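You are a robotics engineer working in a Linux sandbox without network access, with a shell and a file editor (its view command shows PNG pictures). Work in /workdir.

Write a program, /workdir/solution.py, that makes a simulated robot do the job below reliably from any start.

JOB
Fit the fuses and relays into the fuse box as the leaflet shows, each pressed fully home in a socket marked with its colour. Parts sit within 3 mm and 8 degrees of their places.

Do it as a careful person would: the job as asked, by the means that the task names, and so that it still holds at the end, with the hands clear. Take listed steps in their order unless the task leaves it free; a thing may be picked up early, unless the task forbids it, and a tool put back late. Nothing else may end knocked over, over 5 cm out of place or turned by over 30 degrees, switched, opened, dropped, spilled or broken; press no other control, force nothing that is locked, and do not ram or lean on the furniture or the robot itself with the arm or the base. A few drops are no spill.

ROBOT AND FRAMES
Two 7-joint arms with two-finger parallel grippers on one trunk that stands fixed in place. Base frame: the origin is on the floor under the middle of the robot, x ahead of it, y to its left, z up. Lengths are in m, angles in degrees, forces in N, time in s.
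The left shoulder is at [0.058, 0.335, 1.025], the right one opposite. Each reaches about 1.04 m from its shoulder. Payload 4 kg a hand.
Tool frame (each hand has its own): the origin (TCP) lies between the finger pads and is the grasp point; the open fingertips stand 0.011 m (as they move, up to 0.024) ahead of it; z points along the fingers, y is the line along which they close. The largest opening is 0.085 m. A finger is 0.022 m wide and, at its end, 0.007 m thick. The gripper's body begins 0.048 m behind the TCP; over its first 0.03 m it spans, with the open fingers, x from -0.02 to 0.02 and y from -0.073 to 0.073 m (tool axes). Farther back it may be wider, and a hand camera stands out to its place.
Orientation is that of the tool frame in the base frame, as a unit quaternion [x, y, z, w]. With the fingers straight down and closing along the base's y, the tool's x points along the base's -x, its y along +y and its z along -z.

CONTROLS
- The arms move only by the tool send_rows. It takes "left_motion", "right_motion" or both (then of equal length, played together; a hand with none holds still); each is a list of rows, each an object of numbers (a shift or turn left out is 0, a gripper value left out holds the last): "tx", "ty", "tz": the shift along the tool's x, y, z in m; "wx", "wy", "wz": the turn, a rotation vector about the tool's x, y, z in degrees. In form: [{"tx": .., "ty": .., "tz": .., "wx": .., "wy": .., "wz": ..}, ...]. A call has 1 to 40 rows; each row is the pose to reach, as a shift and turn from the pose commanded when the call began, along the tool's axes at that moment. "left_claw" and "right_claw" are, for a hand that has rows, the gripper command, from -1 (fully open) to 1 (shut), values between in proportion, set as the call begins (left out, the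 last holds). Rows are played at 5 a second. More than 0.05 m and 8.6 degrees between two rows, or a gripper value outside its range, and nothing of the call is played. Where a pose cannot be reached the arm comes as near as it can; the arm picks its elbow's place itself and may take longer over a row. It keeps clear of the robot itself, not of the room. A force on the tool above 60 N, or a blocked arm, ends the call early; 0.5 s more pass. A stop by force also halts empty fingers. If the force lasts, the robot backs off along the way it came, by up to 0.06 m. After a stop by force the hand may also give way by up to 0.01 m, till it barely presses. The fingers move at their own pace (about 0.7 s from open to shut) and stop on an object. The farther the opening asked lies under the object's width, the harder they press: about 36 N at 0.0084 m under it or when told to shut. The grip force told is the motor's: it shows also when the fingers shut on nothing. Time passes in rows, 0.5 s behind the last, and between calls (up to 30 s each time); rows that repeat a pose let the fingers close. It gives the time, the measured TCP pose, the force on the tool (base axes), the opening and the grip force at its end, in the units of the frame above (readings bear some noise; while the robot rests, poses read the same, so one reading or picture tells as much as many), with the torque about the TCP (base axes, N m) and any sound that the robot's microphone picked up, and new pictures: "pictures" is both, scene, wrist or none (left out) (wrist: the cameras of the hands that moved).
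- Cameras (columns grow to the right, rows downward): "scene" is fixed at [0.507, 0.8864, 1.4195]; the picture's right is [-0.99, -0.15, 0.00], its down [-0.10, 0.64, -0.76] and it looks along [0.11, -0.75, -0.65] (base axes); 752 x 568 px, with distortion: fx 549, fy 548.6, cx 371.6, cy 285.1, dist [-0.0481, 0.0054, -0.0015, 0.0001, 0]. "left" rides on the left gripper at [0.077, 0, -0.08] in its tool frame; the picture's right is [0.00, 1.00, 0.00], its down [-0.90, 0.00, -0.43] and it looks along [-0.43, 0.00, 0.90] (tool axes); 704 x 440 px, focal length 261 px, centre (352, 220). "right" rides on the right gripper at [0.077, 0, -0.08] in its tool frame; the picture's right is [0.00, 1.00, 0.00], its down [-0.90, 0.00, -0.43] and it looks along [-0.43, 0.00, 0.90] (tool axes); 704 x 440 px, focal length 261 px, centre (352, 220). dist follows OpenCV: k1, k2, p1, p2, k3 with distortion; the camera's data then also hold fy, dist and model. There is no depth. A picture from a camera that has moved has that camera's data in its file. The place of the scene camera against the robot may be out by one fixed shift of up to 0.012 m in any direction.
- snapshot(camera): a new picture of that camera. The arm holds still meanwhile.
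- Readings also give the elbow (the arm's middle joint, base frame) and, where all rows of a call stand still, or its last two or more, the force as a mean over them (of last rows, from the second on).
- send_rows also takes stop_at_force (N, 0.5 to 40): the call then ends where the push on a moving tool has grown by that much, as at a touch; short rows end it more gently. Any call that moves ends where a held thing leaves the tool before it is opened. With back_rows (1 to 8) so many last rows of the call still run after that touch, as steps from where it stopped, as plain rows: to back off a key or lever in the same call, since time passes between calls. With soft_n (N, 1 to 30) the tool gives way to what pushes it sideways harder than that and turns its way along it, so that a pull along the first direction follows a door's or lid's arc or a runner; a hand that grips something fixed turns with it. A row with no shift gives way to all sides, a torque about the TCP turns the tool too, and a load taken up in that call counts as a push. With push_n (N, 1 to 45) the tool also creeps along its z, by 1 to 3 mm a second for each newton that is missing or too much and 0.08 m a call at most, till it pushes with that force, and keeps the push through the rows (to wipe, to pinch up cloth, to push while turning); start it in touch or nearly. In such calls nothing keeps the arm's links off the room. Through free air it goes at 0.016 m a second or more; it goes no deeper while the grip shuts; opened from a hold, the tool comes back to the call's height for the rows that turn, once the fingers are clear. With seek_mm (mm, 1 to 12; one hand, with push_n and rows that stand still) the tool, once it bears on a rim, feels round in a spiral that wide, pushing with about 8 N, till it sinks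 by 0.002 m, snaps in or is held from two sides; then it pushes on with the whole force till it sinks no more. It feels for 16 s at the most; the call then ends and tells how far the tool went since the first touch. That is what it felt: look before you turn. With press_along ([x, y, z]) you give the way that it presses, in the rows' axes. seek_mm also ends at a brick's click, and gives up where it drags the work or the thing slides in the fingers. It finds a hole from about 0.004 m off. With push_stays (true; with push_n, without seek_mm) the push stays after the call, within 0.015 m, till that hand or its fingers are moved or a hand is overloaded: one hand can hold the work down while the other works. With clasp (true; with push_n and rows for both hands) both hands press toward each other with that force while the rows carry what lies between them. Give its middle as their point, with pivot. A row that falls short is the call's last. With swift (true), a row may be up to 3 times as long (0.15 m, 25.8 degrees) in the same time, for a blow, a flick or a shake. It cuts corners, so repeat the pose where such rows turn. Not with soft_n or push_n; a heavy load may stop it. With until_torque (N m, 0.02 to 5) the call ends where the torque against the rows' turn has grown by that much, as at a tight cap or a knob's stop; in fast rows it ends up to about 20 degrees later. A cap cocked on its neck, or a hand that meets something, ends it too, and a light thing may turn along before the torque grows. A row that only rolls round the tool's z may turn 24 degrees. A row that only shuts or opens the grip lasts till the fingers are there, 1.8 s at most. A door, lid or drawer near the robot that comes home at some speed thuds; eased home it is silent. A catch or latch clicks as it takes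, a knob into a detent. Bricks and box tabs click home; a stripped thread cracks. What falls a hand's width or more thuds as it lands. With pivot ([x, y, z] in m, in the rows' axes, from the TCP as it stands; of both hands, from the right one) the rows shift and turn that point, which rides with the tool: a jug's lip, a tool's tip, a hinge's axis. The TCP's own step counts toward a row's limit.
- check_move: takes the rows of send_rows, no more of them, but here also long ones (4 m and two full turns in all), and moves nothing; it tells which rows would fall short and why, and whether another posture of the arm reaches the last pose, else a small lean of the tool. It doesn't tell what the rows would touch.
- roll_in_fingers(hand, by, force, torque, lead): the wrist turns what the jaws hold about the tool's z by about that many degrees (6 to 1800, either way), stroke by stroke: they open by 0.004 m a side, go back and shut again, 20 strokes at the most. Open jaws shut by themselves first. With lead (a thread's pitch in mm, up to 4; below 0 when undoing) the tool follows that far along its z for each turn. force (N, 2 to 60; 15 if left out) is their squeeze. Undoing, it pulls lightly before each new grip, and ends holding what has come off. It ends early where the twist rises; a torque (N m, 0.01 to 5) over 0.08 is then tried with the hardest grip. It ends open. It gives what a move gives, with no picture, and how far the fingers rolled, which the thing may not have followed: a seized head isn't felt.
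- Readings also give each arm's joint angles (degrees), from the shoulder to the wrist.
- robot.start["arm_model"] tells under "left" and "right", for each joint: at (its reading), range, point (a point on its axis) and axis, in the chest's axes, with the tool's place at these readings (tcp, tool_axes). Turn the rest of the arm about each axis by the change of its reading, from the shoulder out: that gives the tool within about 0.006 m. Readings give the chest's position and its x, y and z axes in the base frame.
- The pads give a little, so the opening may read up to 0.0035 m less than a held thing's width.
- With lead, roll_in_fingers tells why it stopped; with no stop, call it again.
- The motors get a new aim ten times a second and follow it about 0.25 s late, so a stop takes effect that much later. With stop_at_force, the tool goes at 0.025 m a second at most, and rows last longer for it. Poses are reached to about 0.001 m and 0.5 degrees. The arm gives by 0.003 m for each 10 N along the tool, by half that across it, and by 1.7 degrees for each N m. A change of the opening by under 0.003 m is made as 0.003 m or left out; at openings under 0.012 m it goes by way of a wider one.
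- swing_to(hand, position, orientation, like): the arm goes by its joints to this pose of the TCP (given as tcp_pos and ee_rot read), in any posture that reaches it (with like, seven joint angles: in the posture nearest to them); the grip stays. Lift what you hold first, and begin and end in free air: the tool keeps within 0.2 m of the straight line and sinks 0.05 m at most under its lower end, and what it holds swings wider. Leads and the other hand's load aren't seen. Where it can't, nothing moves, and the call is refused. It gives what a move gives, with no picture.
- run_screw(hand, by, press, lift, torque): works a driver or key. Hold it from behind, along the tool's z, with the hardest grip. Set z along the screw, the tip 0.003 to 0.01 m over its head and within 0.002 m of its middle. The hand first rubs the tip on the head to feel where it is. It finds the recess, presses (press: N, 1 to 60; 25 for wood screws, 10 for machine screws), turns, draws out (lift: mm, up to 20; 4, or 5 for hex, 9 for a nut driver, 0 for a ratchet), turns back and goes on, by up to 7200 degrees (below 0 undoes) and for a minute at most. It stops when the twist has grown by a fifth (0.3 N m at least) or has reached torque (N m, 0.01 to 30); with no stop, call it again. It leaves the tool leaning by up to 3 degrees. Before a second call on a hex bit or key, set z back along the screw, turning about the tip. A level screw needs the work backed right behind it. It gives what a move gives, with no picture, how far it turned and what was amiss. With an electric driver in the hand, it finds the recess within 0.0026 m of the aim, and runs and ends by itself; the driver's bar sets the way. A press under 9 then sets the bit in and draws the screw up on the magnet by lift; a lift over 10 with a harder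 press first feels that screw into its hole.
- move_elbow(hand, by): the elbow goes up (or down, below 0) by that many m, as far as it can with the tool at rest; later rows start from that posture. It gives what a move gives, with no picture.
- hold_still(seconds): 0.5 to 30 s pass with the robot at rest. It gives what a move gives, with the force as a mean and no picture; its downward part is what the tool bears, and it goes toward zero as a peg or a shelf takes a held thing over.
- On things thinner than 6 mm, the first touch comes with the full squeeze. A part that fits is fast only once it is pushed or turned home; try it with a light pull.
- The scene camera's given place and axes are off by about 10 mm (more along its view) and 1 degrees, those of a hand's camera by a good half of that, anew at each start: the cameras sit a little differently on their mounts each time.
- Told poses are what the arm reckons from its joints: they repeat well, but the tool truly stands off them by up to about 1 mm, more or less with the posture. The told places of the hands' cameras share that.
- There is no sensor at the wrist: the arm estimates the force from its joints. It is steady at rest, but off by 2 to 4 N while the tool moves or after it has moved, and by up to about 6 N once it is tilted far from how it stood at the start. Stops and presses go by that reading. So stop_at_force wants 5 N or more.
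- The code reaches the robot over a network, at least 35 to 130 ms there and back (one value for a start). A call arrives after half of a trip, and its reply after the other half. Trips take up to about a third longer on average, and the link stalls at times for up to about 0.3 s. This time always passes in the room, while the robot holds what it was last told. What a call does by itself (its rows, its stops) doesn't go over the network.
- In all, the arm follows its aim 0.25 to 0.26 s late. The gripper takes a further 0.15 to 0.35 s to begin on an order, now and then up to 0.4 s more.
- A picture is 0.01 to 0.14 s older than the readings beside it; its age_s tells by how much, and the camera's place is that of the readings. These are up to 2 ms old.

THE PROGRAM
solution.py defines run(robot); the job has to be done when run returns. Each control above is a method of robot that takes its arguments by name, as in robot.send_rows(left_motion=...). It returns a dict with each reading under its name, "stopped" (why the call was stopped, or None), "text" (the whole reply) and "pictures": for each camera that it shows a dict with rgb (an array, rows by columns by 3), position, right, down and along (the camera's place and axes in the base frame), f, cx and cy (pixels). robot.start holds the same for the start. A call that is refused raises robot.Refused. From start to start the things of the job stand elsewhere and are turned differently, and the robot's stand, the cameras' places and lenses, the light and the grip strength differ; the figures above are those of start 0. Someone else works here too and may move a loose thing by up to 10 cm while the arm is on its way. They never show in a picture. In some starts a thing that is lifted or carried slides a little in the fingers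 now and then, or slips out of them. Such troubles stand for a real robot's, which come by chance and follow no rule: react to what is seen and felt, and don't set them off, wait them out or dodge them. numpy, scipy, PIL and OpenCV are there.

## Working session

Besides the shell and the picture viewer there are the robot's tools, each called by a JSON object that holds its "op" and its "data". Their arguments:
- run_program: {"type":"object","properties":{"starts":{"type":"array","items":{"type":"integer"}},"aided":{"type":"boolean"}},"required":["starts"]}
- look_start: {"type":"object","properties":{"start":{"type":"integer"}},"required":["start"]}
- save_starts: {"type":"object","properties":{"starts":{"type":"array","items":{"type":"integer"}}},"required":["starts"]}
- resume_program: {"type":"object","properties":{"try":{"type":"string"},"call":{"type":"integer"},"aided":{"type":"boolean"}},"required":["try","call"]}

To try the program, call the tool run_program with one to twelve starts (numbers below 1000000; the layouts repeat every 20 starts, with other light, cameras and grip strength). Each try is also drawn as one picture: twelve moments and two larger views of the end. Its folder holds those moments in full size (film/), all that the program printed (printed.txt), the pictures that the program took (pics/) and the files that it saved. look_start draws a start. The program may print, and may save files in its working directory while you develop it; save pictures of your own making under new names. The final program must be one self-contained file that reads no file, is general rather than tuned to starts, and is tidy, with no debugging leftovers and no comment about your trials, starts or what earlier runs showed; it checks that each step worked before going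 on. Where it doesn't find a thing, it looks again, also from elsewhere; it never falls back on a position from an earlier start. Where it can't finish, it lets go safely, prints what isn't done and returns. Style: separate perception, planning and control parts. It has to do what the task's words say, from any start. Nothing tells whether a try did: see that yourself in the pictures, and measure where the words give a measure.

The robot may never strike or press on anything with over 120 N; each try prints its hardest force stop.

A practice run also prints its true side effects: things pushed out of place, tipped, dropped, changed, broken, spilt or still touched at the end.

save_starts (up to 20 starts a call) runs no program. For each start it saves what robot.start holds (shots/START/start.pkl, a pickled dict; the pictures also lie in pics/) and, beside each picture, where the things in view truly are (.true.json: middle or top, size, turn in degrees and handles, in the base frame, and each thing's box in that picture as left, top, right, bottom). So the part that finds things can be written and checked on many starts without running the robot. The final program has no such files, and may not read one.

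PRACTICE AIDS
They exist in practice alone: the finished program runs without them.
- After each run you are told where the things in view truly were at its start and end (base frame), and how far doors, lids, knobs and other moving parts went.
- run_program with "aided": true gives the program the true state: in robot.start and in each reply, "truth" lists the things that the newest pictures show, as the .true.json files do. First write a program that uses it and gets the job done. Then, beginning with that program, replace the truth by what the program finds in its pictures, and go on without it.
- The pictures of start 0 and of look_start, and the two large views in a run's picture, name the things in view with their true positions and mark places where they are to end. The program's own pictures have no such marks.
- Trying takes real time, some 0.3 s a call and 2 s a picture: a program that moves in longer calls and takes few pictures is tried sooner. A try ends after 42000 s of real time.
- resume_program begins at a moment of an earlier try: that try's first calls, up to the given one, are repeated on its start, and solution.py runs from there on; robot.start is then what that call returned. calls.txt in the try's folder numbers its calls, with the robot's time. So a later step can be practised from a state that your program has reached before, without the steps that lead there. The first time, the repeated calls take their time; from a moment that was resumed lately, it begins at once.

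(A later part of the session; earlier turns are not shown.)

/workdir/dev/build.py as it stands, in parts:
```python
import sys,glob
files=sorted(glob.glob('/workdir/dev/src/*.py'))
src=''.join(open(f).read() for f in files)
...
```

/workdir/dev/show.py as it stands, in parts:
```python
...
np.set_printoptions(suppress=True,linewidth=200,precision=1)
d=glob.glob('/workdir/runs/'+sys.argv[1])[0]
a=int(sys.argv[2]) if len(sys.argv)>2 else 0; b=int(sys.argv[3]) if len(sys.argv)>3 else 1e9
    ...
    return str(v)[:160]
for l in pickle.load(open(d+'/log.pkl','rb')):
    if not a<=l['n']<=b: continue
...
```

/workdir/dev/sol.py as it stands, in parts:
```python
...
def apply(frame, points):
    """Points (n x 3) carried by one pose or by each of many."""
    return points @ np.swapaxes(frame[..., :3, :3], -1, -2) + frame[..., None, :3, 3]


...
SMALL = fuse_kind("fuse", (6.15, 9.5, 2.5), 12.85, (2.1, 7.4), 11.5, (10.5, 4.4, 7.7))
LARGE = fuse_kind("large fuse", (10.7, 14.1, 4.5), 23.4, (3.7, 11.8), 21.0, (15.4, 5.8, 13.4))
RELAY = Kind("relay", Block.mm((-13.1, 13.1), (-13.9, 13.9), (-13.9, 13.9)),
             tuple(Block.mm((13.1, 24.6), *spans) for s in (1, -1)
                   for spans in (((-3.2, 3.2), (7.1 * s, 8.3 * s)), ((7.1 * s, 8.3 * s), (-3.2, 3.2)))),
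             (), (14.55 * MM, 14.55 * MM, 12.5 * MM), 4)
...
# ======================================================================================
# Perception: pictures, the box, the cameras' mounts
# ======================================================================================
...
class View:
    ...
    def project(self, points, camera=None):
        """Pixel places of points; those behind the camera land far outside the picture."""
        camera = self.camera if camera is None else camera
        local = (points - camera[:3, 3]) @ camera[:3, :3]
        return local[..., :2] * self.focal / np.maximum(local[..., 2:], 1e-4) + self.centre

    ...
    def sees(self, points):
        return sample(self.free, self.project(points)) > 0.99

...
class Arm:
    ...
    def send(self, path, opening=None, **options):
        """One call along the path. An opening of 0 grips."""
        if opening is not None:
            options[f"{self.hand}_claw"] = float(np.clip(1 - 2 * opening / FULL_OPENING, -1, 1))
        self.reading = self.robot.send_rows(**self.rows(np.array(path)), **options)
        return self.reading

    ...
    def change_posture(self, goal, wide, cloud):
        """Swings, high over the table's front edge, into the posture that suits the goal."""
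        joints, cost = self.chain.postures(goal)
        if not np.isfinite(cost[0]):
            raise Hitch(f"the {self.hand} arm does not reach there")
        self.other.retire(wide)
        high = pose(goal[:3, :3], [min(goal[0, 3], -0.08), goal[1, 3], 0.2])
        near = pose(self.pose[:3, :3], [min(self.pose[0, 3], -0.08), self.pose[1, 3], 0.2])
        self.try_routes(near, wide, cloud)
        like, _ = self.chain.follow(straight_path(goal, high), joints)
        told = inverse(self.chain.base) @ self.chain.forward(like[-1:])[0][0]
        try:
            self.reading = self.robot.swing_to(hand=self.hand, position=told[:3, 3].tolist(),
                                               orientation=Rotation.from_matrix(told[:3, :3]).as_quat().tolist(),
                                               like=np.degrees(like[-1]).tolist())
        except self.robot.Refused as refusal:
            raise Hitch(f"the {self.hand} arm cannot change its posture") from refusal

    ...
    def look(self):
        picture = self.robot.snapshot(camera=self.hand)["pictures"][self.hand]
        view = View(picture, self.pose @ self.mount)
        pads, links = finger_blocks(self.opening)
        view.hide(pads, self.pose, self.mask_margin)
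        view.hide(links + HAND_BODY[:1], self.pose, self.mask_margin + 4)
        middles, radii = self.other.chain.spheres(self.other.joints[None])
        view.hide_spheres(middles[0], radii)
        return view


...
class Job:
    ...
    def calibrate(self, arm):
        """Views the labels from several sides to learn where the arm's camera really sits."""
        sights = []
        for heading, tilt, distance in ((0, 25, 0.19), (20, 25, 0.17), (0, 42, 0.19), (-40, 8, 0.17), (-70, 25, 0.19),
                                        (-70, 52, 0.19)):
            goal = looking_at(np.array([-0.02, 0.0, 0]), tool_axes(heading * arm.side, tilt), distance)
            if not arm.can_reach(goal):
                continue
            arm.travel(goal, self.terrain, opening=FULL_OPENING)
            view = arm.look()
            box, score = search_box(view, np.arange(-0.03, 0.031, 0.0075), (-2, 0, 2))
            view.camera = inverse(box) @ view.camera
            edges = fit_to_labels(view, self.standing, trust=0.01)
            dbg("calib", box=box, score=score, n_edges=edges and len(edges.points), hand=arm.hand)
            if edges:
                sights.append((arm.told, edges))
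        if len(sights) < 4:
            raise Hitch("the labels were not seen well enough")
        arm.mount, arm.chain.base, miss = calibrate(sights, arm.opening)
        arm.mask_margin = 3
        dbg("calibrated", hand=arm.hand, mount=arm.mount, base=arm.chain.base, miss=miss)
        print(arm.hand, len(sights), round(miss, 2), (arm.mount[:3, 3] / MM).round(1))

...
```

{"op": "run_program", "data": {"starts": [1,3,5,6,7,10,12,16,18,19]}}

```text
start 1: the program ran to its end; ended at 66 s after 77 calls; force stops 0; side effects: none; picture: runs/008_start1/film.png
truly, at the start (base frame, m): ten amp fuse middle [0.643, 0.338, 0.748], turned -1.0 degrees; fifteen amp fuse middle [0.703, 0.265, 0.748], turned -45.0 degrees; five amp fuse middle [0.778, 0.343, 0.748], turned 11.0 degrees; twenty amp fuse middle [0.702, 0.215, 0.748], turned -170.0 degrees; thirty amp fuse middle [0.571, 0.126, 0.748], turned -65.0 degrees; fifteen amp fuse middle [0.685, 0.31, 0.748], turned -177.0 degrees; ten amp fuse middle [0.584, 0.337, 0.748], turned 13.0 degrees; thirty amp fuse middle [0.57, 0.085, 0.748], turned 142.0 degrees; five amp fuse middle [0.691, 0.146, 0.748], turned 71.0 degrees; twenty amp fuse middle [0.625, 0.191, 0.748], turned 106.0 degrees; large forty amp fuse middle [0.526, -0.067, 0.755], turned 0.0 degrees; large sixty amp fuse middle [0.638, -0.42, 0.749], turned 145.0 degrees; large fifty amp fuse middle [0.793, -0.2, 0.749], turned 34.0 degrees; large forty amp fuse middle [0.653, -0.36, 0.749], turned -37.0 degrees; horn relay middle [0.556, -0.244, 0.759], turned -3.0 degrees; fan relay middle [0.722, -0.327, 0.759], turned -111.0 degrees
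truly, at the end (base frame, m): ten amp fuse middle [0.643, 0.338, 0.748], turned -1.0 degrees; fifteen amp fuse middle [0.703, 0.265, 0.748], turned -45.0 degrees; five amp fuse middle [0.778, 0.343, 0.748], turned 11.0 degrees; twenty amp fuse middle [0.702, 0.215, 0.748], turned -170.0 degrees; thirty amp fuse middle [0.571, 0.126, 0.748], turned -65.0 degrees; fifteen amp fuse middle [0.685, 0.31, 0.748], turned -177.0 degrees; ten amp fuse middle [0.584, 0.337, 0.748], turned 13.0 degrees; thirty amp fuse middle [0.57, 0.085, 0.748], turned 142.0 degrees; five amp fuse middle [0.691, 0.146, 0.748], turned 71.0 degrees; twenty amp fuse middle [0.625, 0.191, 0.748], turned 106.0 degrees; large forty amp fuse middle [0.526, -0.067, 0.755], turned 0.0 degrees; large sixty amp fuse middle [0.638, -0.42, 0.749], turned 145.0 degrees; large fifty amp fuse middle [0.793, -0.2, 0.749], turned 34.0 degrees; large forty amp fuse middle [0.653, -0.36, 0.749], turned -37.0 degrees; horn relay middle [0.556, -0.244, 0.759], turned -3.0 degrees; fan relay middle [0.722, -0.327, 0.759], turned -111.0 degrees
left 6 0.22 [ 79.3   2.4 -85.2]
right 6 0.21 [ 73.9   2.1 -76.4]
calls 77 cpu 5 wall 72 began Fri Jan  1 10:11:27 2027

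start 3: the program ran to its end; ended at 69 s after 78 calls; force stops 0; side effects: none; picture: runs/008_start3/film.png
truly, at the start (base frame, m): ten amp fuse middle [0.756, 0.269, 0.748], turned -131.0 degrees; fifteen amp fuse middle [0.766, 0.236, 0.748], turned 18.0 degrees; five amp fuse middle [0.821, -0.018, 0.748], turned 160.0 degrees; twenty amp fuse middle [0.769, 0.347, 0.748], turned -50.0 degrees; thirty amp fuse middle [0.659, 0.374, 0.748], turned -168.0 degrees; fifteen amp fuse middle [0.554, 0.287, 0.748], turned -7.0 degrees; ten amp fuse middle [0.802, 0.363, 0.748], turned 45.0 degrees; thirty amp fuse middle [0.789, 0.406, 0.743], turned 66.0 degrees; five amp fuse middle [0.801, 0.315, 0.748], turned -65.0 degrees; twenty amp fuse middle [0.515, 0.172, 0.743], turned 127.0 degrees; large forty amp fuse middle [0.583, -0.413, 0.749], turned 77.0 degrees; large sixty amp fuse middle [0.558, -0.308, 0.749], turned -167.0 degrees; large fifty amp fuse middle [0.776, -0.31, 0.749], turned 177.0 degrees; large forty amp fuse middle [0.584, -0.348, 0.749], turned -87.0 degrees; horn relay middle [0.511, -0.429, 0.755], turned -156.0 degrees; fan relay middle [0.651, -0.371, 0.759], turned 5.0 degrees
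truly, at the end (base frame, m): ten amp fuse middle [0.756, 0.269, 0.748], turned -131.0 degrees; fifteen amp fuse middle [0.766, 0.236, 0.748], turned 18.0 degrees; five amp fuse middle [0.821, -0.018, 0.748], turned 160.0 degrees; twenty amp fuse middle [0.769, 0.347, 0.748], turned -50.0 degrees; thirty amp fuse middle [0.659, 0.374, 0.748], turned -168.0 degrees; fifteen amp fuse middle [0.554, 0.287, 0.748], turned -7.0 degrees; ten amp fuse middle [0.802, 0.363, 0.748], turned 45.0 degrees; thirty amp fuse middle [0.789, 0.406, 0.743], turned 66.0 degrees; five amp fuse middle [0.801, 0.315, 0.748], turned -65.0 degrees; twenty amp fuse middle [0.515, 0.172, 0.743], turned 127.0 degrees; large forty amp fuse middle [0.583, -0.413, 0.749], turned 77.0 degrees; large sixty amp fuse middle [0.558, -0.308, 0.749], turned -167.0 degrees; large fifty amp fuse middle [0.776, -0.31, 0.749], turned 177.0 degrees; large forty amp fuse middle [0.584, -0.348, 0.749], turned -87.0 degrees; horn relay middle [0.511, -0.429, 0.755], turned -156.0 degrees; fan relay middle [0.651, -0.371, 0.759], turned 5.0 degrees
left 6 0.19 [ 74.   -3.9 -71.1]
right 6 0.19 [ 74.    1.3 -70.8]
calls 78 cpu 5 wall 77 began Fri Jan  1 10:11:51 2027

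start 5: the program ran to its end; ended at 70 s after 78 calls; force stops 0; side effects: none; picture: runs/008_start5/film.png
truly, at the start (base frame, m): ten amp fuse middle [0.755, 0.295, 0.748], turned 29.0 degrees; fifteen amp fuse middle [0.573, 0.21, 0.748], turned -11.0 degrees; five amp fuse middle [0.548, 0.467, 0.748], turned 13.0 degrees; twenty amp fuse middle [0.544, 0.415, 0.748], turned -111.0 degrees; thirty amp fuse middle [0.59, 0.302, 0.748], turned 90.0 degrees; fifteen amp fuse middle [0.805, 0.311, 0.748], turned -164.0 degrees; ten amp fuse middle [0.772, 0.329, 0.748], turned -158.0 degrees; thirty amp fuse middle [0.765, 0.36, 0.748], turned -107.0 degrees; five amp fuse middle [0.617, 0.494, 0.748], turned 38.0 degrees; twenty amp fuse middle [0.814, 0.197, 0.748], turned -152.0 degrees; large forty amp fuse middle [0.753, -0.272, 0.749], turned 45.0 degrees; large sixty amp fuse middle [0.643, -0.074, 0.749], turned -8.0 degrees; large fifty amp fuse middle [0.584, -0.138, 0.749], turned -106.0 degrees; large forty amp fuse middle [0.546, -0.292, 0.762], turned 83.0 degrees; horn relay middle [0.822, 0.1, 0.759], turned -10.0 degrees; fan relay middle [0.539, -0.336, 0.754], turned -14.0 degrees
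truly, at the end (base frame, m): ten amp fuse middle [0.755, 0.295, 0.748], turned 29.0 degrees; fifteen amp fuse middle [0.573, 0.21, 0.748], turned -11.0 degrees; five amp fuse middle [0.548, 0.467, 0.748], turned 13.0 degrees; twenty amp fuse middle [0.544, 0.415, 0.748], turned -111.0 degrees; thirty amp fuse middle [0.59, 0.302, 0.748], turned 90.0 degrees; fifteen amp fuse middle [0.805, 0.311, 0.748], turned -164.0 degrees; ten amp fuse middle [0.772, 0.329, 0.748], turned -158.0 degrees; thirty amp fuse middle [0.765, 0.36, 0.748], turned -107.0 degrees; five amp fuse middle [0.617, 0.494, 0.748], turned 38.0 degrees; twenty amp fuse middle [0.814, 0.197, 0.748], turned -152.0 degrees; large forty amp fuse middle [0.753, -0.272, 0.749], turned 45.0 degrees; large sixty amp fuse middle [0.643, -0.074, 0.749], turned -8.0 degrees; large fifty amp fuse middle [0.584, -0.138, 0.749], turned -106.0 degrees; large forty amp fuse middle [0.546, -0.292, 0.762], turned 83.0 degrees; horn relay middle [0.822, 0.1, 0.759], turned -10.0 degrees; fan relay middle [0.539, -0.336, 0.754], turned -14.0 degrees
left 6 0.2 [ 72.9  -2.6 -61.3]
right 6 0.18 [ 79.1  -1.6 -77.9]
calls 78 cpu 5 wall 77 began Fri Jan  1 10:11:53 2027

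start 6: the program ran to its end; ended at 79 s after 84 calls; force stops 0; side effects: none; picture: runs/008_start6/film.png
truly, at the start (base frame, m): ten amp fuse middle [0.748, 0.312, 0.748], turned -65.0 degrees; fifteen amp fuse middle [0.796, 0.471, 0.748], turned 30.0 degrees; five amp fuse middle [0.626, 0.445, 0.748], turned 60.0 degrees; twenty amp fuse middle [0.551, 0.249, 0.748], turned 47.0 degrees; thirty amp fuse middle [0.774, 0.234, 0.748], turned 52.0 degrees; fifteen amp fuse middle [0.735, 0.468, 0.748], turned -85.0 degrees; ten amp fuse middle [0.685, 0.457, 0.748], turned -104.0 degrees; thirty amp fuse middle [0.571, 0.468, 0.748], turned -79.0 degrees; five amp fuse middle [0.568, 0.379, 0.748], turned 22.0 degrees; twenty amp fuse middle [0.516, 0.29, 0.743], turned -136.0 degrees; large forty amp fuse middle [0.739, -0.153, 0.749], turned 142.0 degrees; large sixty amp fuse middle [0.55, -0.163, 0.749], turned -88.0 degrees; large fifty amp fuse middle [0.77, -0.284, 0.749], turned -81.0 degrees; large forty amp fuse middle [0.764, -0.099, 0.749], turned -137.0 degrees; horn relay middle [0.688, -0.333, 0.761], turned 111.0 degrees; fan relay middle [0.557, 0.013, 0.759], turned -107.0 degrees
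truly, at the end (base frame, m): ten amp fuse middle [0.748, 0.312, 0.748], turned -65.0 degrees; fifteen amp fuse middle [0.796, 0.471, 0.748], turned 30.0 degrees; five amp fuse middle [0.626, 0.445, 0.748], turned 60.0 degrees; twenty amp fuse middle [0.551, 0.249, 0.748], turned 47.0 degrees; fifteen amp fuse middle [0.735, 0.468, 0.748], turned -85.0 degrees; ten amp fuse middle [0.685, 0.457, 0.748], turned -104.0 degrees; thirty amp fuse middle [0.571, 0.468, 0.748], turned -79.0 degrees; five amp fuse middle [0.568, 0.379, 0.748], turned 22.0 degrees; twenty amp fuse middle [0.516, 0.29, 0.743], turned -136.0 degrees; large forty amp fuse middle [0.739, -0.153, 0.749], turned 142.0 degrees; large sixty amp fuse middle [0.55, -0.163, 0.749], turned -88.0 degrees; large fifty amp fuse middle [0.77, -0.284, 0.749], turned -81.0 degrees; horn relay middle [0.688, -0.333, 0.761], turned 111.0 degrees; fan relay middle [0.557, 0.013, 0.759], turned -107.0 degrees; fog relay middle [0.562, -0.107, 0.759], turned 41.0 degrees
left 6 0.28 [ 77.6  -5.7 -76.9]
right 6 0.26 [ 81.  -8. -86.]
calls 84 cpu 6 wall 87 began Fri Jan  1 10:11:29 2027

start 7: the program ran to its end; ended at 66 s after 77 calls; force stops 0; side effects: none; picture: runs/008_start7/film.png
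truly, at the start (base frame, m): ten amp fuse middle [0.705, 0.207, 0.748], turned -77.0 degrees; fifteen amp fuse middle [0.565, 0.144, 0.748], turned 136.0 degrees; five amp fuse middle [0.551, 0.35, 0.748], turned -22.0 degrees; twenty amp fuse middle [0.759, 0.289, 0.748], turned -90.0 degrees; thirty amp fuse middle [0.578, 0.246, 0.748], turned -87.0 degrees; fifteen amp fuse middle [0.813, 0.031, 0.748], turned 120.0 degrees; ten amp fuse middle [0.699, 0.279, 0.748], turned 61.0 degrees; thirty amp fuse middle [0.571, 0.298, 0.748], turned -95.0 degrees; five amp fuse middle [0.573, 0.347, 0.748], turned 150.0 degrees; twenty amp fuse middle [0.703, 0.168, 0.748], turned -30.0 degrees; large forty amp fuse middle [0.643, -0.248, 0.749], turned 117.0 degrees; large sixty amp fuse middle [0.555, -0.159, 0.749], turned -8.0 degrees; large fifty amp fuse middle [0.586, -0.279, 0.749], turned -98.0 degrees; large forty amp fuse middle [0.779, -0.24, 0.749], turned -58.0 degrees; horn relay middle [0.555, -0.22, 0.759], turned -117.0 degrees; fan relay middle [0.71, -0.464, 0.758], turned -88.0 degrees
truly, at the end (base frame, m): ten amp fuse middle [0.705, 0.207, 0.748], turned -77.0 degrees; fifteen amp fuse middle [0.565, 0.144, 0.748], turned 136.0 degrees; five amp fuse middle [0.551, 0.35, 0.748], turned -22.0 degrees; twenty amp fuse middle [0.759, 0.289, 0.748], turned -90.0 degrees; thirty amp fuse middle [0.578, 0.246, 0.748], turned -87.0 degrees; ten amp fuse middle [0.699, 0.279, 0.748], turned 61.0 degrees; thirty amp fuse middle [0.571, 0.298, 0.748], turned -95.0 degrees; five amp fuse middle [0.573, 0.347, 0.748], turned 150.0 degrees; large forty amp fuse middle [0.643, -0.248, 0.749], turned 117.0 degrees; large sixty amp fuse middle [0.555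, -0.159, 0.749], turned -8.0 degrees; large fifty amp fuse middle [0.586, -0.279, 0.749], turned -98.0 degrees; large forty amp fuse middle [0.779, -0.24, 0.749], turned -58.0 degrees; horn relay middle [0.555, -0.22, 0.759], turned -117.0 degrees; fan relay middle [0.71, -0.464, 0.758], turned -88.0 degrees; fog relay middle [0.567, -0.402, 0.759], turned -92.0 degrees; pump relay middle [0.526, -0.322, 0.761], turned -132.0 degrees
left 6 0.25 [ 78.9   1.  -76.7]
right 6 0.17 [ 74.9   1.6 -80.6]
calls 77 cpu 5 wall 77 began Fri Jan  1 10:11:53 2027

start 10: the program ran to its end; ended at 65 s after 77 calls; force stops 0; side effects: none; picture: runs/008_start10/film.png
truly, at the start (base frame, m): ten amp fuse middle [0.817, 0.091, 0.748], turned 10.0 degrees; fifteen amp fuse middle [0.75, 0.404, 0.748], turned -179.0 degrees; five amp fuse middle [0.547, 0.167, 0.748], turned -141.0 degrees; twenty amp fuse middle [0.771, 0.473, 0.748], turned -146.0 degrees; thirty amp fuse middle [0.762, 0.235, 0.748], turned -126.0 degrees; fifteen amp fuse middle [0.563, 0.414, 0.748], turned -175.0 degrees; ten amp fuse middle [0.588, 0.258, 0.748], turned 8.0 degrees; thirty amp fuse middle [0.739, 0.476, 0.748], turned -97.0 degrees; five amp fuse middle [0.771, 0.293, 0.748], turned -115.0 degrees; twenty amp fuse middle [0.575, 0.362, 0.748], turned 48.0 degrees; large forty amp fuse middle [0.562, -0.144, 0.749], turned 124.0 degrees; large sixty amp fuse middle [0.556, -0.018, 0.749], turned -61.0 degrees; large fifty amp fuse middle [0.556, -0.184, 0.749], turned -12.0 degrees; large forty amp fuse middle [0.779, -0.228, 0.749], turned -177.0 degrees; horn relay middle [0.69, -0.296, 0.766], turned -110.0 degrees; fan relay middle [0.641, -0.143,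 0.759], turned -105.0 degrees
truly, at the end (base frame, m): ten amp fuse middle [0.817, 0.091, 0.748], turned 10.0 degrees; fifteen amp fuse middle [0.75, 0.404, 0.748], turned -179.0 degrees; five amp fuse middle [0.547, 0.167, 0.748], turned -141.0 degrees; twenty amp fuse middle [0.771, 0.473, 0.748], turned -146.0 degrees; thirty amp fuse middle [0.762, 0.235, 0.748], turned -126.0 degrees; fifteen amp fuse middle [0.563, 0.414, 0.748], turned -175.0 degrees; ten amp fuse middle [0.588, 0.258, 0.748], turned 8.0 degrees; thirty amp fuse middle [0.739, 0.476, 0.748], turned -97.0 degrees; five amp fuse middle [0.771, 0.293, 0.748], turned -115.0 degrees; twenty amp fuse middle [0.575, 0.362, 0.748], turned 48.0 degrees; large forty amp fuse middle [0.562, -0.144, 0.749], turned 124.0 degrees; large sixty amp fuse middle [0.556, -0.018, 0.749], turned -61.0 degrees; large fifty amp fuse middle [0.556, -0.184, 0.749], turned -12.0 degrees; large forty amp fuse middle [0.779, -0.228, 0.749], turned -177.0 degrees; horn relay middle [0.69, -0.296, 0.766], turned -110.0 degrees; fan relay middle [0.641, -0.143, 0.759], turned -105.0 degrees
left 6 0.23 [ 70.8  -0.7 -76.7]
right 6 0.22 [ 69.3  -4.6 -72. ]
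calls 77 cpu 5 wall 73 began Fri Jan  1 10:11:28 2027

start 12: the program ran to its end; ended at 71 s after 84 calls; force stops 0; side effects: none; picture: runs/008_start12/film.png
truly, at the start (base frame, m): ten amp fuse middle [0.589, 0.298, 0.748], turned -16.0 degrees; fifteen amp fuse middle [0.637, 0.427, 0.748], turned 36.0 degrees; five amp fuse middle [0.822, 0.235, 0.748], turned -130.0 degrees; twenty amp fuse middle [0.727, 0.295, 0.748], turned 89.0 degrees; thirty amp fuse middle [0.649, 0.589, 0.743], turned -54.0 degrees; fifteen amp fuse middle [0.519, 0.088, 0.743], turned -178.0 degrees; ten amp fuse middle [0.748, 0.453, 0.748], turned -23.0 degrees; thirty amp fuse middle [0.695, 0.446, 0.748], turned -95.0 degrees; five amp fuse middle [0.718, 0.523, 0.748], turned 86.0 degrees; twenty amp fuse middle [0.552, 0.173, 0.748], turned 27.0 degrees; large forty amp fuse middle [0.757, -0.237, 0.749], turned -134.0 degrees; large sixty amp fuse middle [0.568, -0.057, 0.749], turned 129.0 degrees; large fifty amp fuse middle [0.555, -0.162, 0.749], turned -157.0 degrees; large forty amp fuse middle [0.536, 0.049, 0.762], turned 1.0 degrees; horn relay middle [0.654, -0.06, 0.759], turned -53.0 degrees; fan relay middle [0.668, -0.278, 0.759], turned 65.0 degrees
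truly, at the end (base frame, m): ten amp fuse middle [0.589, 0.298, 0.748], turned -16.0 degrees; fifteen amp fuse middle [0.637, 0.427, 0.748], turned 36.0 degrees; five amp fuse middle [0.822, 0.235, 0.748], turned -130.0 degrees; twenty amp fuse middle [0.727, 0.295, 0.748], turned 89.0 degrees; thirty amp fuse middle [0.649, 0.589, 0.743], turned -54.0 degrees; ten amp fuse middle [0.748, 0.453, 0.748], turned -23.0 degrees; thirty amp fuse middle [0.695, 0.446, 0.748], turned -95.0 degrees; five amp fuse middle [0.718, 0.523, 0.748], turned 86.0 degrees; large forty amp fuse middle [0.757, -0.237, 0.749], turned -134.0 degrees; large sixty amp fuse middle [0.568, -0.057, 0.749], turned 129.0 degrees; large fifty amp fuse middle [0.555, -0.162, 0.749], turned -157.0 degrees; large forty amp fuse middle [0.536, 0.049, 0.762], turned 1.0 degrees; horn relay middle [0.654, -0.06, 0.759], turned -53.0 degrees; fan relay middle [0.668, -0.278, 0.759], turned 65.0 degrees; fog relay middle [0.659, -0.369, 0.754], turned -153.0 degrees; pump relay middle [0.794, -0.164, 0.759], turned -162.0 degrees
left 6 0.33 [ 69.9  -2.5 -74.4]
right 6 0.27 [ 78.1   6.9 -93.7]
calls 84 cpu 6 wall 81 began Fri Jan  1 10:11:29 2027

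start 16: the program ran to its end; ended at 67 s after 77 calls; force stops 0; side effects: none; picture: runs/008_start16/film.png
truly, at the start (base frame, m): ten amp fuse middle [0.758, 0.404, 0.748], turned 98.0 degrees; fifteen amp fuse middle [0.693, 0.436, 0.748], turned -135.0 degrees; five amp fuse middle [0.641, 0.329, 0.748], turned -40.0 degrees; twenty amp fuse middle [0.627, 0.28, 0.748], turned -44.0 degrees; thirty amp fuse middle [0.762, 0.237, 0.748], turned -30.0 degrees; fifteen amp fuse middle [0.788, 0.421, 0.748], turned -23.0 degrees; ten amp fuse middle [0.625, 0.429, 0.748], turned -64.0 degrees; thirty amp fuse middle [0.766, 0.275, 0.748], turned -150.0 degrees; five amp fuse middle [0.556, 0.349, 0.748], turned 17.0 degrees; twenty amp fuse middle [0.55, 0.27, 0.748], turned 163.0 degrees; large forty amp fuse middle [0.783, -0.109, 0.749], turned -171.0 degrees; large sixty amp fuse middle [0.548, -0.318, 0.749], turned -88.0 degrees; large fifty amp fuse middle [0.802, -0.374, 0.744], turned 93.0 degrees; large forty amp fuse middle [0.774, -0.177, 0.749], turned -9.0 degrees; horn relay middle [0.545, 0.063, 0.761], turned 7.0 degrees; fan relay middle [0.581, -0.157, 0.759], turned 67.0 degrees
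truly, at the end (base frame, m): ten amp fuse middle [0.758, 0.404, 0.748], turned 98.0 degrees; fifteen amp fuse middle [0.693, 0.436, 0.748], turned -135.0 degrees; five amp fuse middle [0.641, 0.329, 0.748], turned -40.0 degrees; twenty amp fuse middle [0.627, 0.28, 0.748], turned -44.0 degrees; thirty amp fuse middle [0.762, 0.237, 0.748], turned -30.0 degrees; fifteen amp fuse middle [0.788, 0.421, 0.748], turned -23.0 degrees; ten amp fuse middle [0.625, 0.429, 0.748], turned -64.0 degrees; thirty amp fuse middle [0.766, 0.275, 0.748], turned -150.0 degrees; five amp fuse middle [0.556, 0.349, 0.748], turned 17.0 degrees; twenty amp fuse middle [0.55, 0.27, 0.748], turned 163.0 degrees; large forty amp fuse middle [0.783, -0.109, 0.749], turned -171.0 degrees; large sixty amp fuse middle [0.548, -0.318, 0.749], turned -88.0 degrees; large fifty amp fuse middle [0.802, -0.374, 0.744], turned 93.0 degrees; large forty amp fuse middle [0.774, -0.177, 0.749], turned -9.0 degrees; horn relay middle [0.545, 0.063, 0.761], turned 7.0 degrees; fan relay middle [0.581, -0.157, 0.759], turned 67.0 degrees
left 6 0.27 [ 77.   -1.  -76.6]
right 6 0.27 [ 76.2   0.2 -79.1]
calls 77 cpu 6 wall 73 began Fri Jan  1 10:12:13 2027

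start 18: the program ran to its end; ended at 70 s after 77 calls; force stops 0; side effects: none; picture: runs/008_start18/film.png
truly, at the start (base frame, m): ten amp fuse middle [0.577, 0.198, 0.748], turned 90.0 degrees; fifteen amp fuse middle [0.636, 0.389, 0.748], turned -78.0 degrees; five amp fuse middle [0.596, 0.397, 0.748], turned -33.0 degrees; twenty amp fuse middle [0.657, 0.421, 0.748], turned 26.0 degrees; thirty amp fuse middle [0.775, 0.332, 0.748], turned -132.0 degrees; fifteen amp fuse middle [0.645, 0.251, 0.748], turned 6.0 degrees; ten amp fuse middle [0.643, 0.217, 0.748], turned -148.0 degrees; thirty amp fuse middle [0.622, 0.217, 0.748], turned -89.0 degrees; five amp fuse middle [0.629, 0.467, 0.743], turned 13.0 degrees; twenty amp fuse middle [0.824, 0.326, 0.748], turned -63.0 degrees; large forty amp fuse middle [0.741, -0.262, 0.749], turned -139.0 degrees; large sixty amp fuse middle [0.688, -0.16, 0.762], turned -5.0 degrees; large fifty amp fuse middle [0.511, -0.317, 0.744], turned -172.0 degrees; large forty amp fuse middle [0.769, -0.225, 0.749], turned -98.0 degrees; horn relay middle [0.556, -0.06, 0.759], turned -73.0 degrees; fan relay middle [0.547, -0.125, 0.761], turned -13.0 degrees
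truly, at the end (base frame, m): fifteen amp fuse middle [0.636, 0.389, 0.748], turned -78.0 degrees; five amp fuse middle [0.596, 0.397, 0.748], turned -33.0 degrees; twenty amp fuse middle [0.657, 0.421, 0.748], turned 26.0 degrees; thirty amp fuse middle [0.775, 0.332, 0.748], turned -132.0 degrees; fifteen amp fuse middle [0.645, 0.251, 0.748], turned 6.0 degrees; ten amp fuse middle [0.643, 0.217, 0.748], turned -148.0 degrees; thirty amp fuse middle [0.622, 0.217, 0.748], turned -89.0 degrees; five amp fuse middle [0.629, 0.467, 0.743], turned 13.0 degrees; twenty amp fuse middle [0.824, 0.326, 0.748], turned -63.0 degrees; large forty amp fuse middle [0.741, -0.262, 0.749], turned -139.0 degrees; large sixty amp fuse middle [0.688, -0.16, 0.762], turned -5.0 degrees; large fifty amp fuse middle [0.511, -0.317, 0.744], turned -172.0 degrees; large forty amp fuse middle [0.769, -0.225, 0.749], turned -98.0 degrees; fog relay middle [0.649, -0.293, 0.759], turned -135.0 degrees; pump relay middle [0.724, -0.358, 0.759], turned 102.0 degrees
left 6 0.23 [ 78.1   1.1 -79.4]
right 6 0.24 [ 79.4   2.5 -84.2]
calls 77 cpu 5 wall 77 began Fri Jan  1 10:11:53 2027

start 19: the program ran to its end; ended at 66 s after 77 calls; force stops 0; side effects: none; picture: runs/008_start19/film.png
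truly, at the start (base frame, m): ten amp fuse middle [0.553, 0.018, 0.748], turned -99.0 degrees; fifteen amp fuse middle [0.759, 0.13, 0.748], turned 113.0 degrees; five amp fuse middle [0.82, 0.21, 0.748], turned 166.0 degrees; twenty amp fuse middle [0.759, 0.283, 0.748], turned -169.0 degrees; thirty amp fuse middle [0.707, 0.264, 0.748], turned 177.0 degrees; fifteen amp fuse middle [0.786, 0.17, 0.748], turned -19.0 degrees; ten amp fuse middle [0.655, 0.373, 0.748], turned -18.0 degrees; thirty amp fuse middle [0.64, 0.269, 0.748], turned 15.0 degrees; five amp fuse middle [0.632, 0.336, 0.748], turned 42.0 degrees; twenty amp fuse middle [0.557, 0.168, 0.748], turned 141.0 degrees; large forty amp fuse middle [0.568, -0.21, 0.749], turned -38.0 degrees; large sixty amp fuse middle [0.754, -0.306, 0.749], turned -40.0 degrees; large fifty amp fuse middle [0.508, -0.226, 0.744], turned -122.0 degrees; large forty amp fuse middle [0.557, -0.338, 0.749], turned 145.0 degrees; horn relay middle [0.701, -0.455, 0.764], turned 175.0 degrees; fan relay middle [0.78, -0.231, 0.759], turned -60.0 degrees
truly, at the end (base frame, m): ten amp fuse middle [0.553, 0.018, 0.748], turned -99.0 degrees; fifteen amp fuse middle [0.759, 0.13, 0.748], turned 113.0 degrees; five amp fuse middle [0.82, 0.21, 0.748], turned 166.0 degrees; twenty amp fuse middle [0.759, 0.283, 0.748], turned -169.0 degrees; thirty amp fuse middle [0.707, 0.264, 0.748], turned 177.0 degrees; fifteen amp fuse middle [0.786, 0.17, 0.748], turned -19.0 degrees; ten amp fuse middle [0.655, 0.373, 0.748], turned -18.0 degrees; thirty amp fuse middle [0.64, 0.269, 0.748], turned 15.0 degrees; five amp fuse middle [0.632, 0.336, 0.748], turned 42.0 degrees; twenty amp fuse middle [0.557, 0.168, 0.748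], turned 141.0 degrees; large forty amp fuse middle [0.568, -0.21, 0.749], turned -38.0 degrees; large sixty amp fuse middle [0.754, -0.306, 0.749], turned -40.0 degrees; large fifty amp fuse middle [0.508, -0.226, 0.744], turned -122.0 degrees; large forty amp fuse middle [0.557, -0.338, 0.749], turned 145.0 degrees; horn relay middle [0.701, -0.455, 0.764], turned 175.0 degrees; fan relay middle [0.78, -0.231, 0.759], turned -60.0 degrees
left 6 0.22 [ 80.2  -2.2 -78. ]
right 6 0.2 [ 71.4   0.8 -70.4]
calls 77 cpu 5 wall 74 began Fri Jan  1 10:12:15 2027
```

```bash
cd /workdir; cat > dev/load.py <<'E'
import sys,pickle,glob,json,time; sys.path.insert(0,'/workdir/dev')
from sol import *
import sol
sol.dbg=lambda *a,**k:None
np.set_printoptions(suppress=True,linewidth=180,precision=1)
def getlog(name):
    d=glob.glob('/workdir/runs/'+name)[0]; L=pickle.load(open(d+'/log.pkl','rb'))
    files=[f for f in sorted(glob.glob(d+'/pics/*.png'),key=lambda f:int(f.split('/')[-1].split('_')[0])) if not f.split('/')[-1].startswith('000')]
    for l,f in zip([l for l in L if l.get('call')=='snapshot'],files): l['file']=f
    return d,L
class Fake:
    def __init__(s,start): s.start=start
    def snapshot(s,camera):
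        p=dict(s.l['reply']['pictures'][camera]); p['rgb']=cv2.imread(s.l['file'])[...,::-1].copy(); return {'pictures':{camera:p}}
def load(name,want=None):
    d,L=getlog(name); fake=Fake(L[0]['reply']); job=Job(fake); arms={a.hand:a for a in job.arms}
    for l in L:
        if l.get('tag')=='calibrated': a=arms[l['hand']]; a.mount=l['mount']; a.chain.base=l['base']; a.mask_margin=3
    V=[]
    for i,l in enumerate(L):
        if l.get('tag')=='base':
            for h,b in l['bases'].items(): arms[h].chain.base=b
        if l.get('call') in('send_rows','swing_to','hold_still'):
            for a in arms.values():
                if a.hand+'_motion' in l['args'] or l['args'].get('hand')==a.hand: a.reading=l['reply']
        if l.get('call')=='snapshot' and 'file' in l and (want is None or l['n'] in want):
            fake.l=l; a=arms[l['args']['camera']]; v=a.look(); v.tag=L[i+1].get('tag') if i+1<len(L) else None; v.hand=a.hand; v.n=l['n']; v.tool=a.pose; v.opening=a.opening; V.append(v)
    return job,V
NAMES={'ten amp fuse':(SMALL,'red'),'fifteen amp fuse':(SMALL,'blue'),'five amp fuse':(SMALL,'tan'),'twenty amp fuse':(SMALL,'yellow'),'thirty amp fuse':(SMALL,'green'),'large forty amp fuse':(LARGE,'orange'),'large sixty amp fuse':(LARGE,'blue'),'large fifty amp fuse':(LARGE,'red'),'horn relay':(RELAY,'grey'),'fan relay':(RELAY,'green'),'fog relay':(RELAY,'yellow'),'pump relay':(RELAY,'purple')}
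def truth(start,base):
    T={}
    for cam in('scene','left','right'):
        for t in json.load(open(f'/workdir/shots/{start%20}/pics/000_{cam}.true.json'))['things']:
            if t['name'] in NAMES: T[(t['name'],tuple(np.round(t['centre'],2)))]=t
    return [dict(kind=NAMES[t['name']][0],colour=NAMES[t['name']][1],c=apply(base,np.array([t['centre']]))[0],yaw=t['yaw'],tilt=t.get('tilt',0)) for t in T.values()]
def crop(v,p,r=0.03,size=200):
    u=v.project(p); d=(p-v.camera[:3,3])@v.camera[:3,2]; k=size/(2*r/d*v.focal)
    M=np.array([[k,0,size/2-k*u[0]],[0,k,size/2-k*u[1]]])
    return cv2.warpAffine(v.rgb,M,(size,size),flags=cv2.INTER_CUBIC),M
def draw(im,M,v,kind,frame,col=(255,0,255)):
    for b in (kind.body,)+kind.blades:
        u=v.project(apply(frame,b.corners))@M[:,:2].T+M[:,2]
        if b is kind.body:
            for i in range(8):
                for k in(1,2,4):
                    if i&k==0: cv2.line(im,tuple(np.int32(u[i]*16)),tuple(np.int32(u[i|k]*16)),col,1,cv2.LINE_AA,4)
        else: cv2.polylines(im,[cv2.convexHull(np.int32(u*16))],True,(0,255,255),1,cv2.LINE_AA,4)
def sheet(ims,cols,out='/tmp/m.png'):
    ims=list(ims)
    while len(ims)%cols: ims.append(np.zeros_like(ims[0]))
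    cv2.imwrite(out,np.vstack([np.hstack(ims[i:i+cols]) for i in range(0,len(ims),cols)])[...,::-1])
def label(im,t): cv2.putText(im,t,(2,12),0,0.42,(0,0,0),3); cv2.putText(im,t,(2,12),0,0.42,(255,255,0),1); return im
E
cat > /tmp/t.py <<'E'
import sys; sys.path.insert(0,'/workdir/dev')
from load import *
ims=[]
for s in (1,3,5,6,7,10,12,16,18,19):
    job,V=load(f'008_start{s}')
    for t in truth(s,job.arms[0].chain.base):
        if abs(t['tilt']-90)>2:
            vs=sorted([v for v in V if v.tag=='survey' and v.sees(t['c'])],key=lambda v:np.linalg.norm(v.camera[:3,3]-t['c']))[:2]
            print(s,t['kind'].name,t['colour'],t['c']*1e3,t['yaw'],t['tilt'])
            for v in (vs*2)[:2]: ims.append(label(crop(v,t['c'],0.04,220)[0],f"{s} tilt {t['tilt']}"))
sheet(ims,6)
E
python3 /tmp/t.py
```

```text
1 large fuse orange [-163.5  -36.7  -27.7] 0.0 133
3 relay grey [-176.4 -399.5  -28.1] -156.0 93
5 large fuse orange [-141.9 -412.3  -21.1] 83.0 0
6 relay grey [   2.1 -403.   -20.5] 111.0 95
7 relay green [  22.3 -433.7  -25.5] -88.0 105
10 relay grey [   2.2 -366.   -17.3] -110.0 0
12 large fuse orange [-151.1  -71.7  -20.5] 1.0 0
16 relay grey [-142.8   -7.3  -21.7] 7.0 96
18 large fuse blue [   0.2 -179.9  -21.1] -5.0 0
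18 relay green [-140.8 -145.2  -22. ] -13.0 95
19 relay grey [  12.8 -424.8  -20.4] 175.0 3
```

View /tmp/m.png

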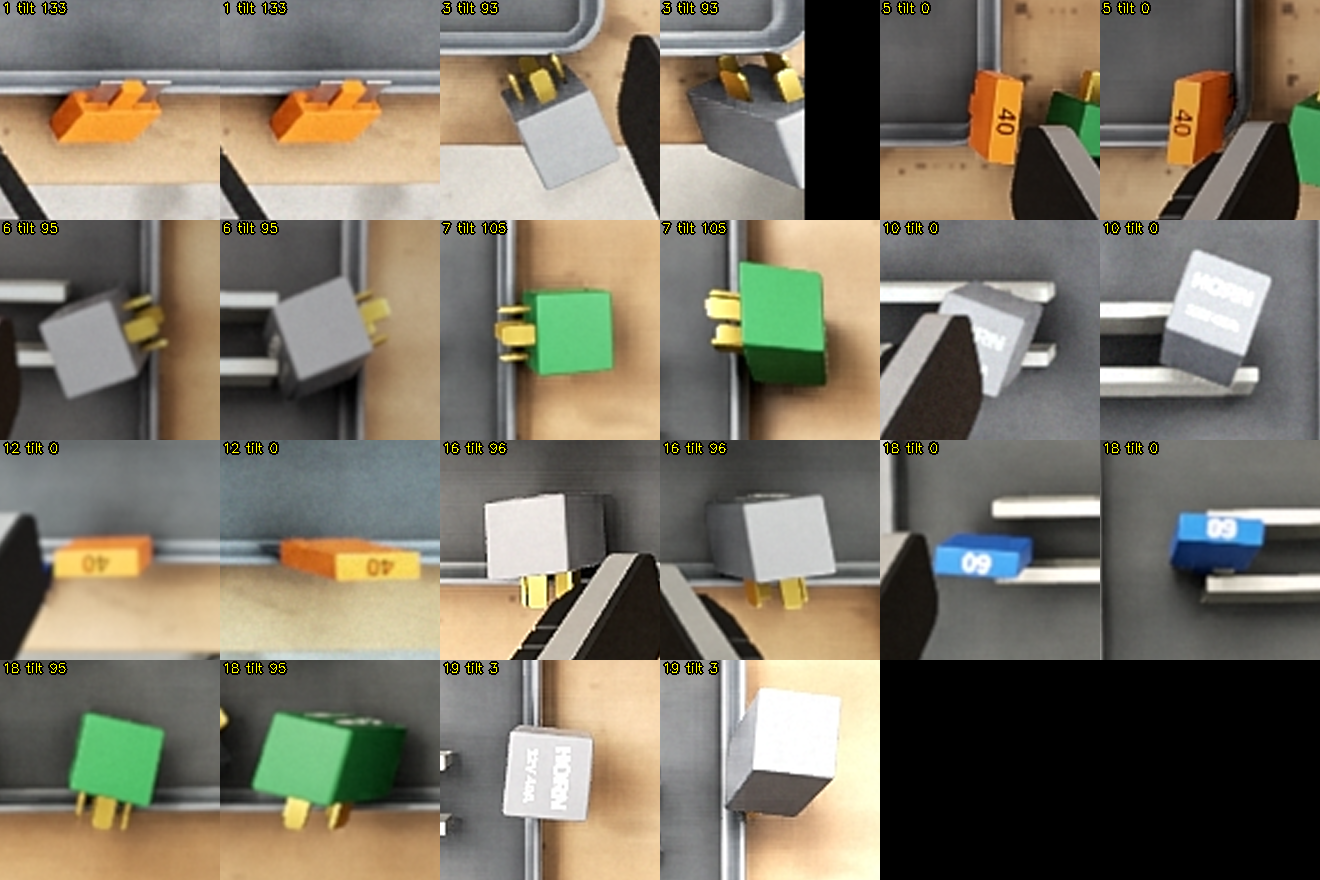

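```bash
cd /workdir && cat > /tmp/t.py <<'E'
import sys; sys.path.insert(0,'/workdir/dev')
from load import *
ims=[]
for s,k in ((12,4),(19,8),(6,9),(18,3),(16,1),(3,2)):
    job,V=load(f'008_start{s}'); V=[v for v in V if v.tag=='survey']
    v=V[k]; im=v.rgb.copy(); im[cv2.Canny(np.uint8(v.free*255),50,100)>0]=(255,0,0)
    ims.append(label(im,f'{s} {k}'))
sheet(ims,2)
E
python3 /tmp/t.py
```

```text
(no output)
```

View /tmp/m.png

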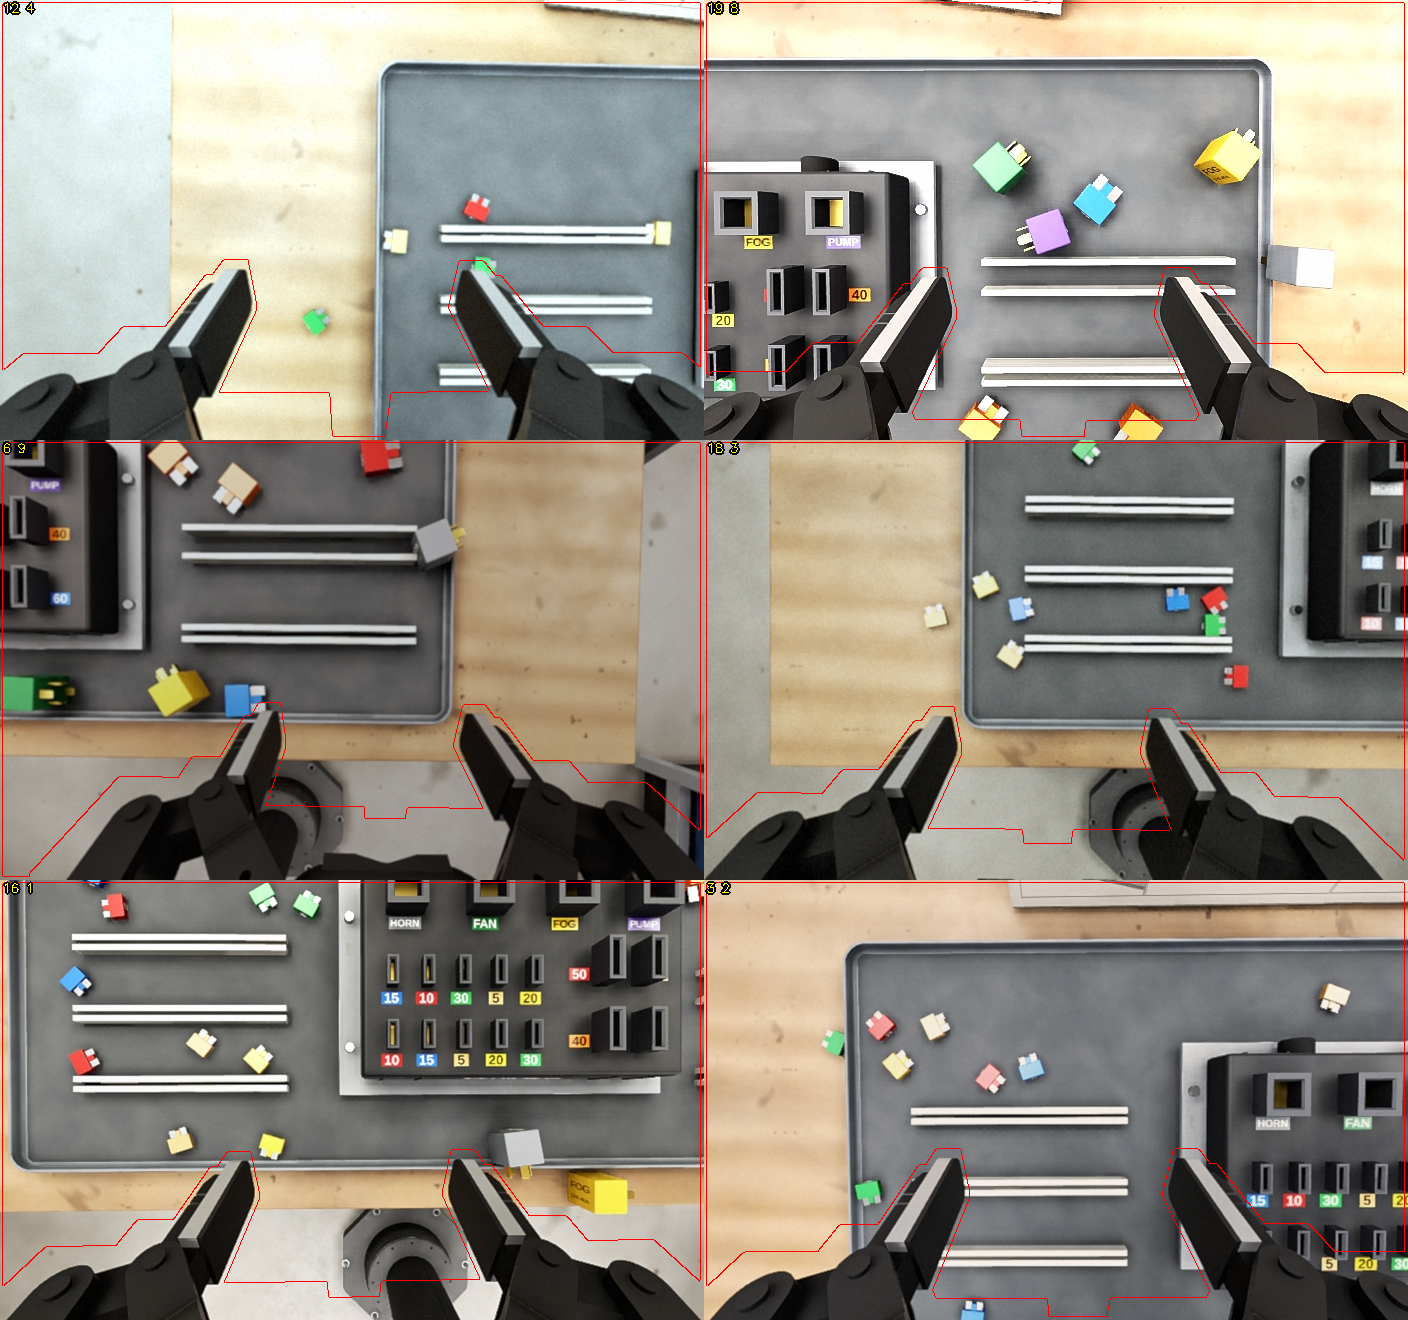

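```bash
cd /workdir && cat > /tmp/t.py <<'E'
import sys; sys.path.insert(0,'/workdir/dev')
from load import *
def tones(rgb):
    r,g,b=np.moveaxis(rgb,-1,0); s=r+g+b+90
    return np.stack([0.3*np.log(s),3*(r-g)/s*0.8,3*((r+g)/2-b)/s*0.8],-1)
def oddity(v,step=8,taps=8):
    t=tones(cv2.GaussianBlur(v.colour,(0,0),0.8)); H,W=t.shape[:2]; pad=step*taps
    big=np.pad(np.where(v.free[...,None]>0,t,np.nan),((pad,pad),(pad,pad),(0,0)),constant_values=np.nan)
    out=[]
    for dy,dx in((0,1),(1,0)):
        st=np.stack([big[pad+k*step*dy:pad+k*step*dy+H,pad+k*step*dx:pad+k*step*dx+W] for k in range(-taps,taps+1)],-1)
        st=np.sort(st,-1); n=(~np.isnan(st)).sum(-1,keepdims=True)
        med=np.take_along_axis(st,n//2,-1)[...,0]
        out.append(np.linalg.norm(t-med,axis=-1))
    return np.nan_to_num(np.minimum(*out))*v.free
ims=[]
for s,k in ((12,4),(19,8),(6,9),(18,3),(16,1),(3,2)):
    job,V=load(f'008_start{s}'); V=[v for v in V if v.tag=='survey']
    v=V[k]; t=time.time(); o=oddity(v); print(time.time()-t)
    im=cv2.applyColorMap(np.uint8(np.clip(o/0.25,0,1)*255),cv2.COLORMAP_INFERNO)[...,::-1].copy()
    ims.append(label(im,f'{s} {k}'))
sheet(ims,2)
E
python3 /tmp/t.py
```

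```text
0.3865237236022949
0.2914290428161621
0.31147074699401855
0.287916898727417
0.3152916431427002
0.36620426177978516
```

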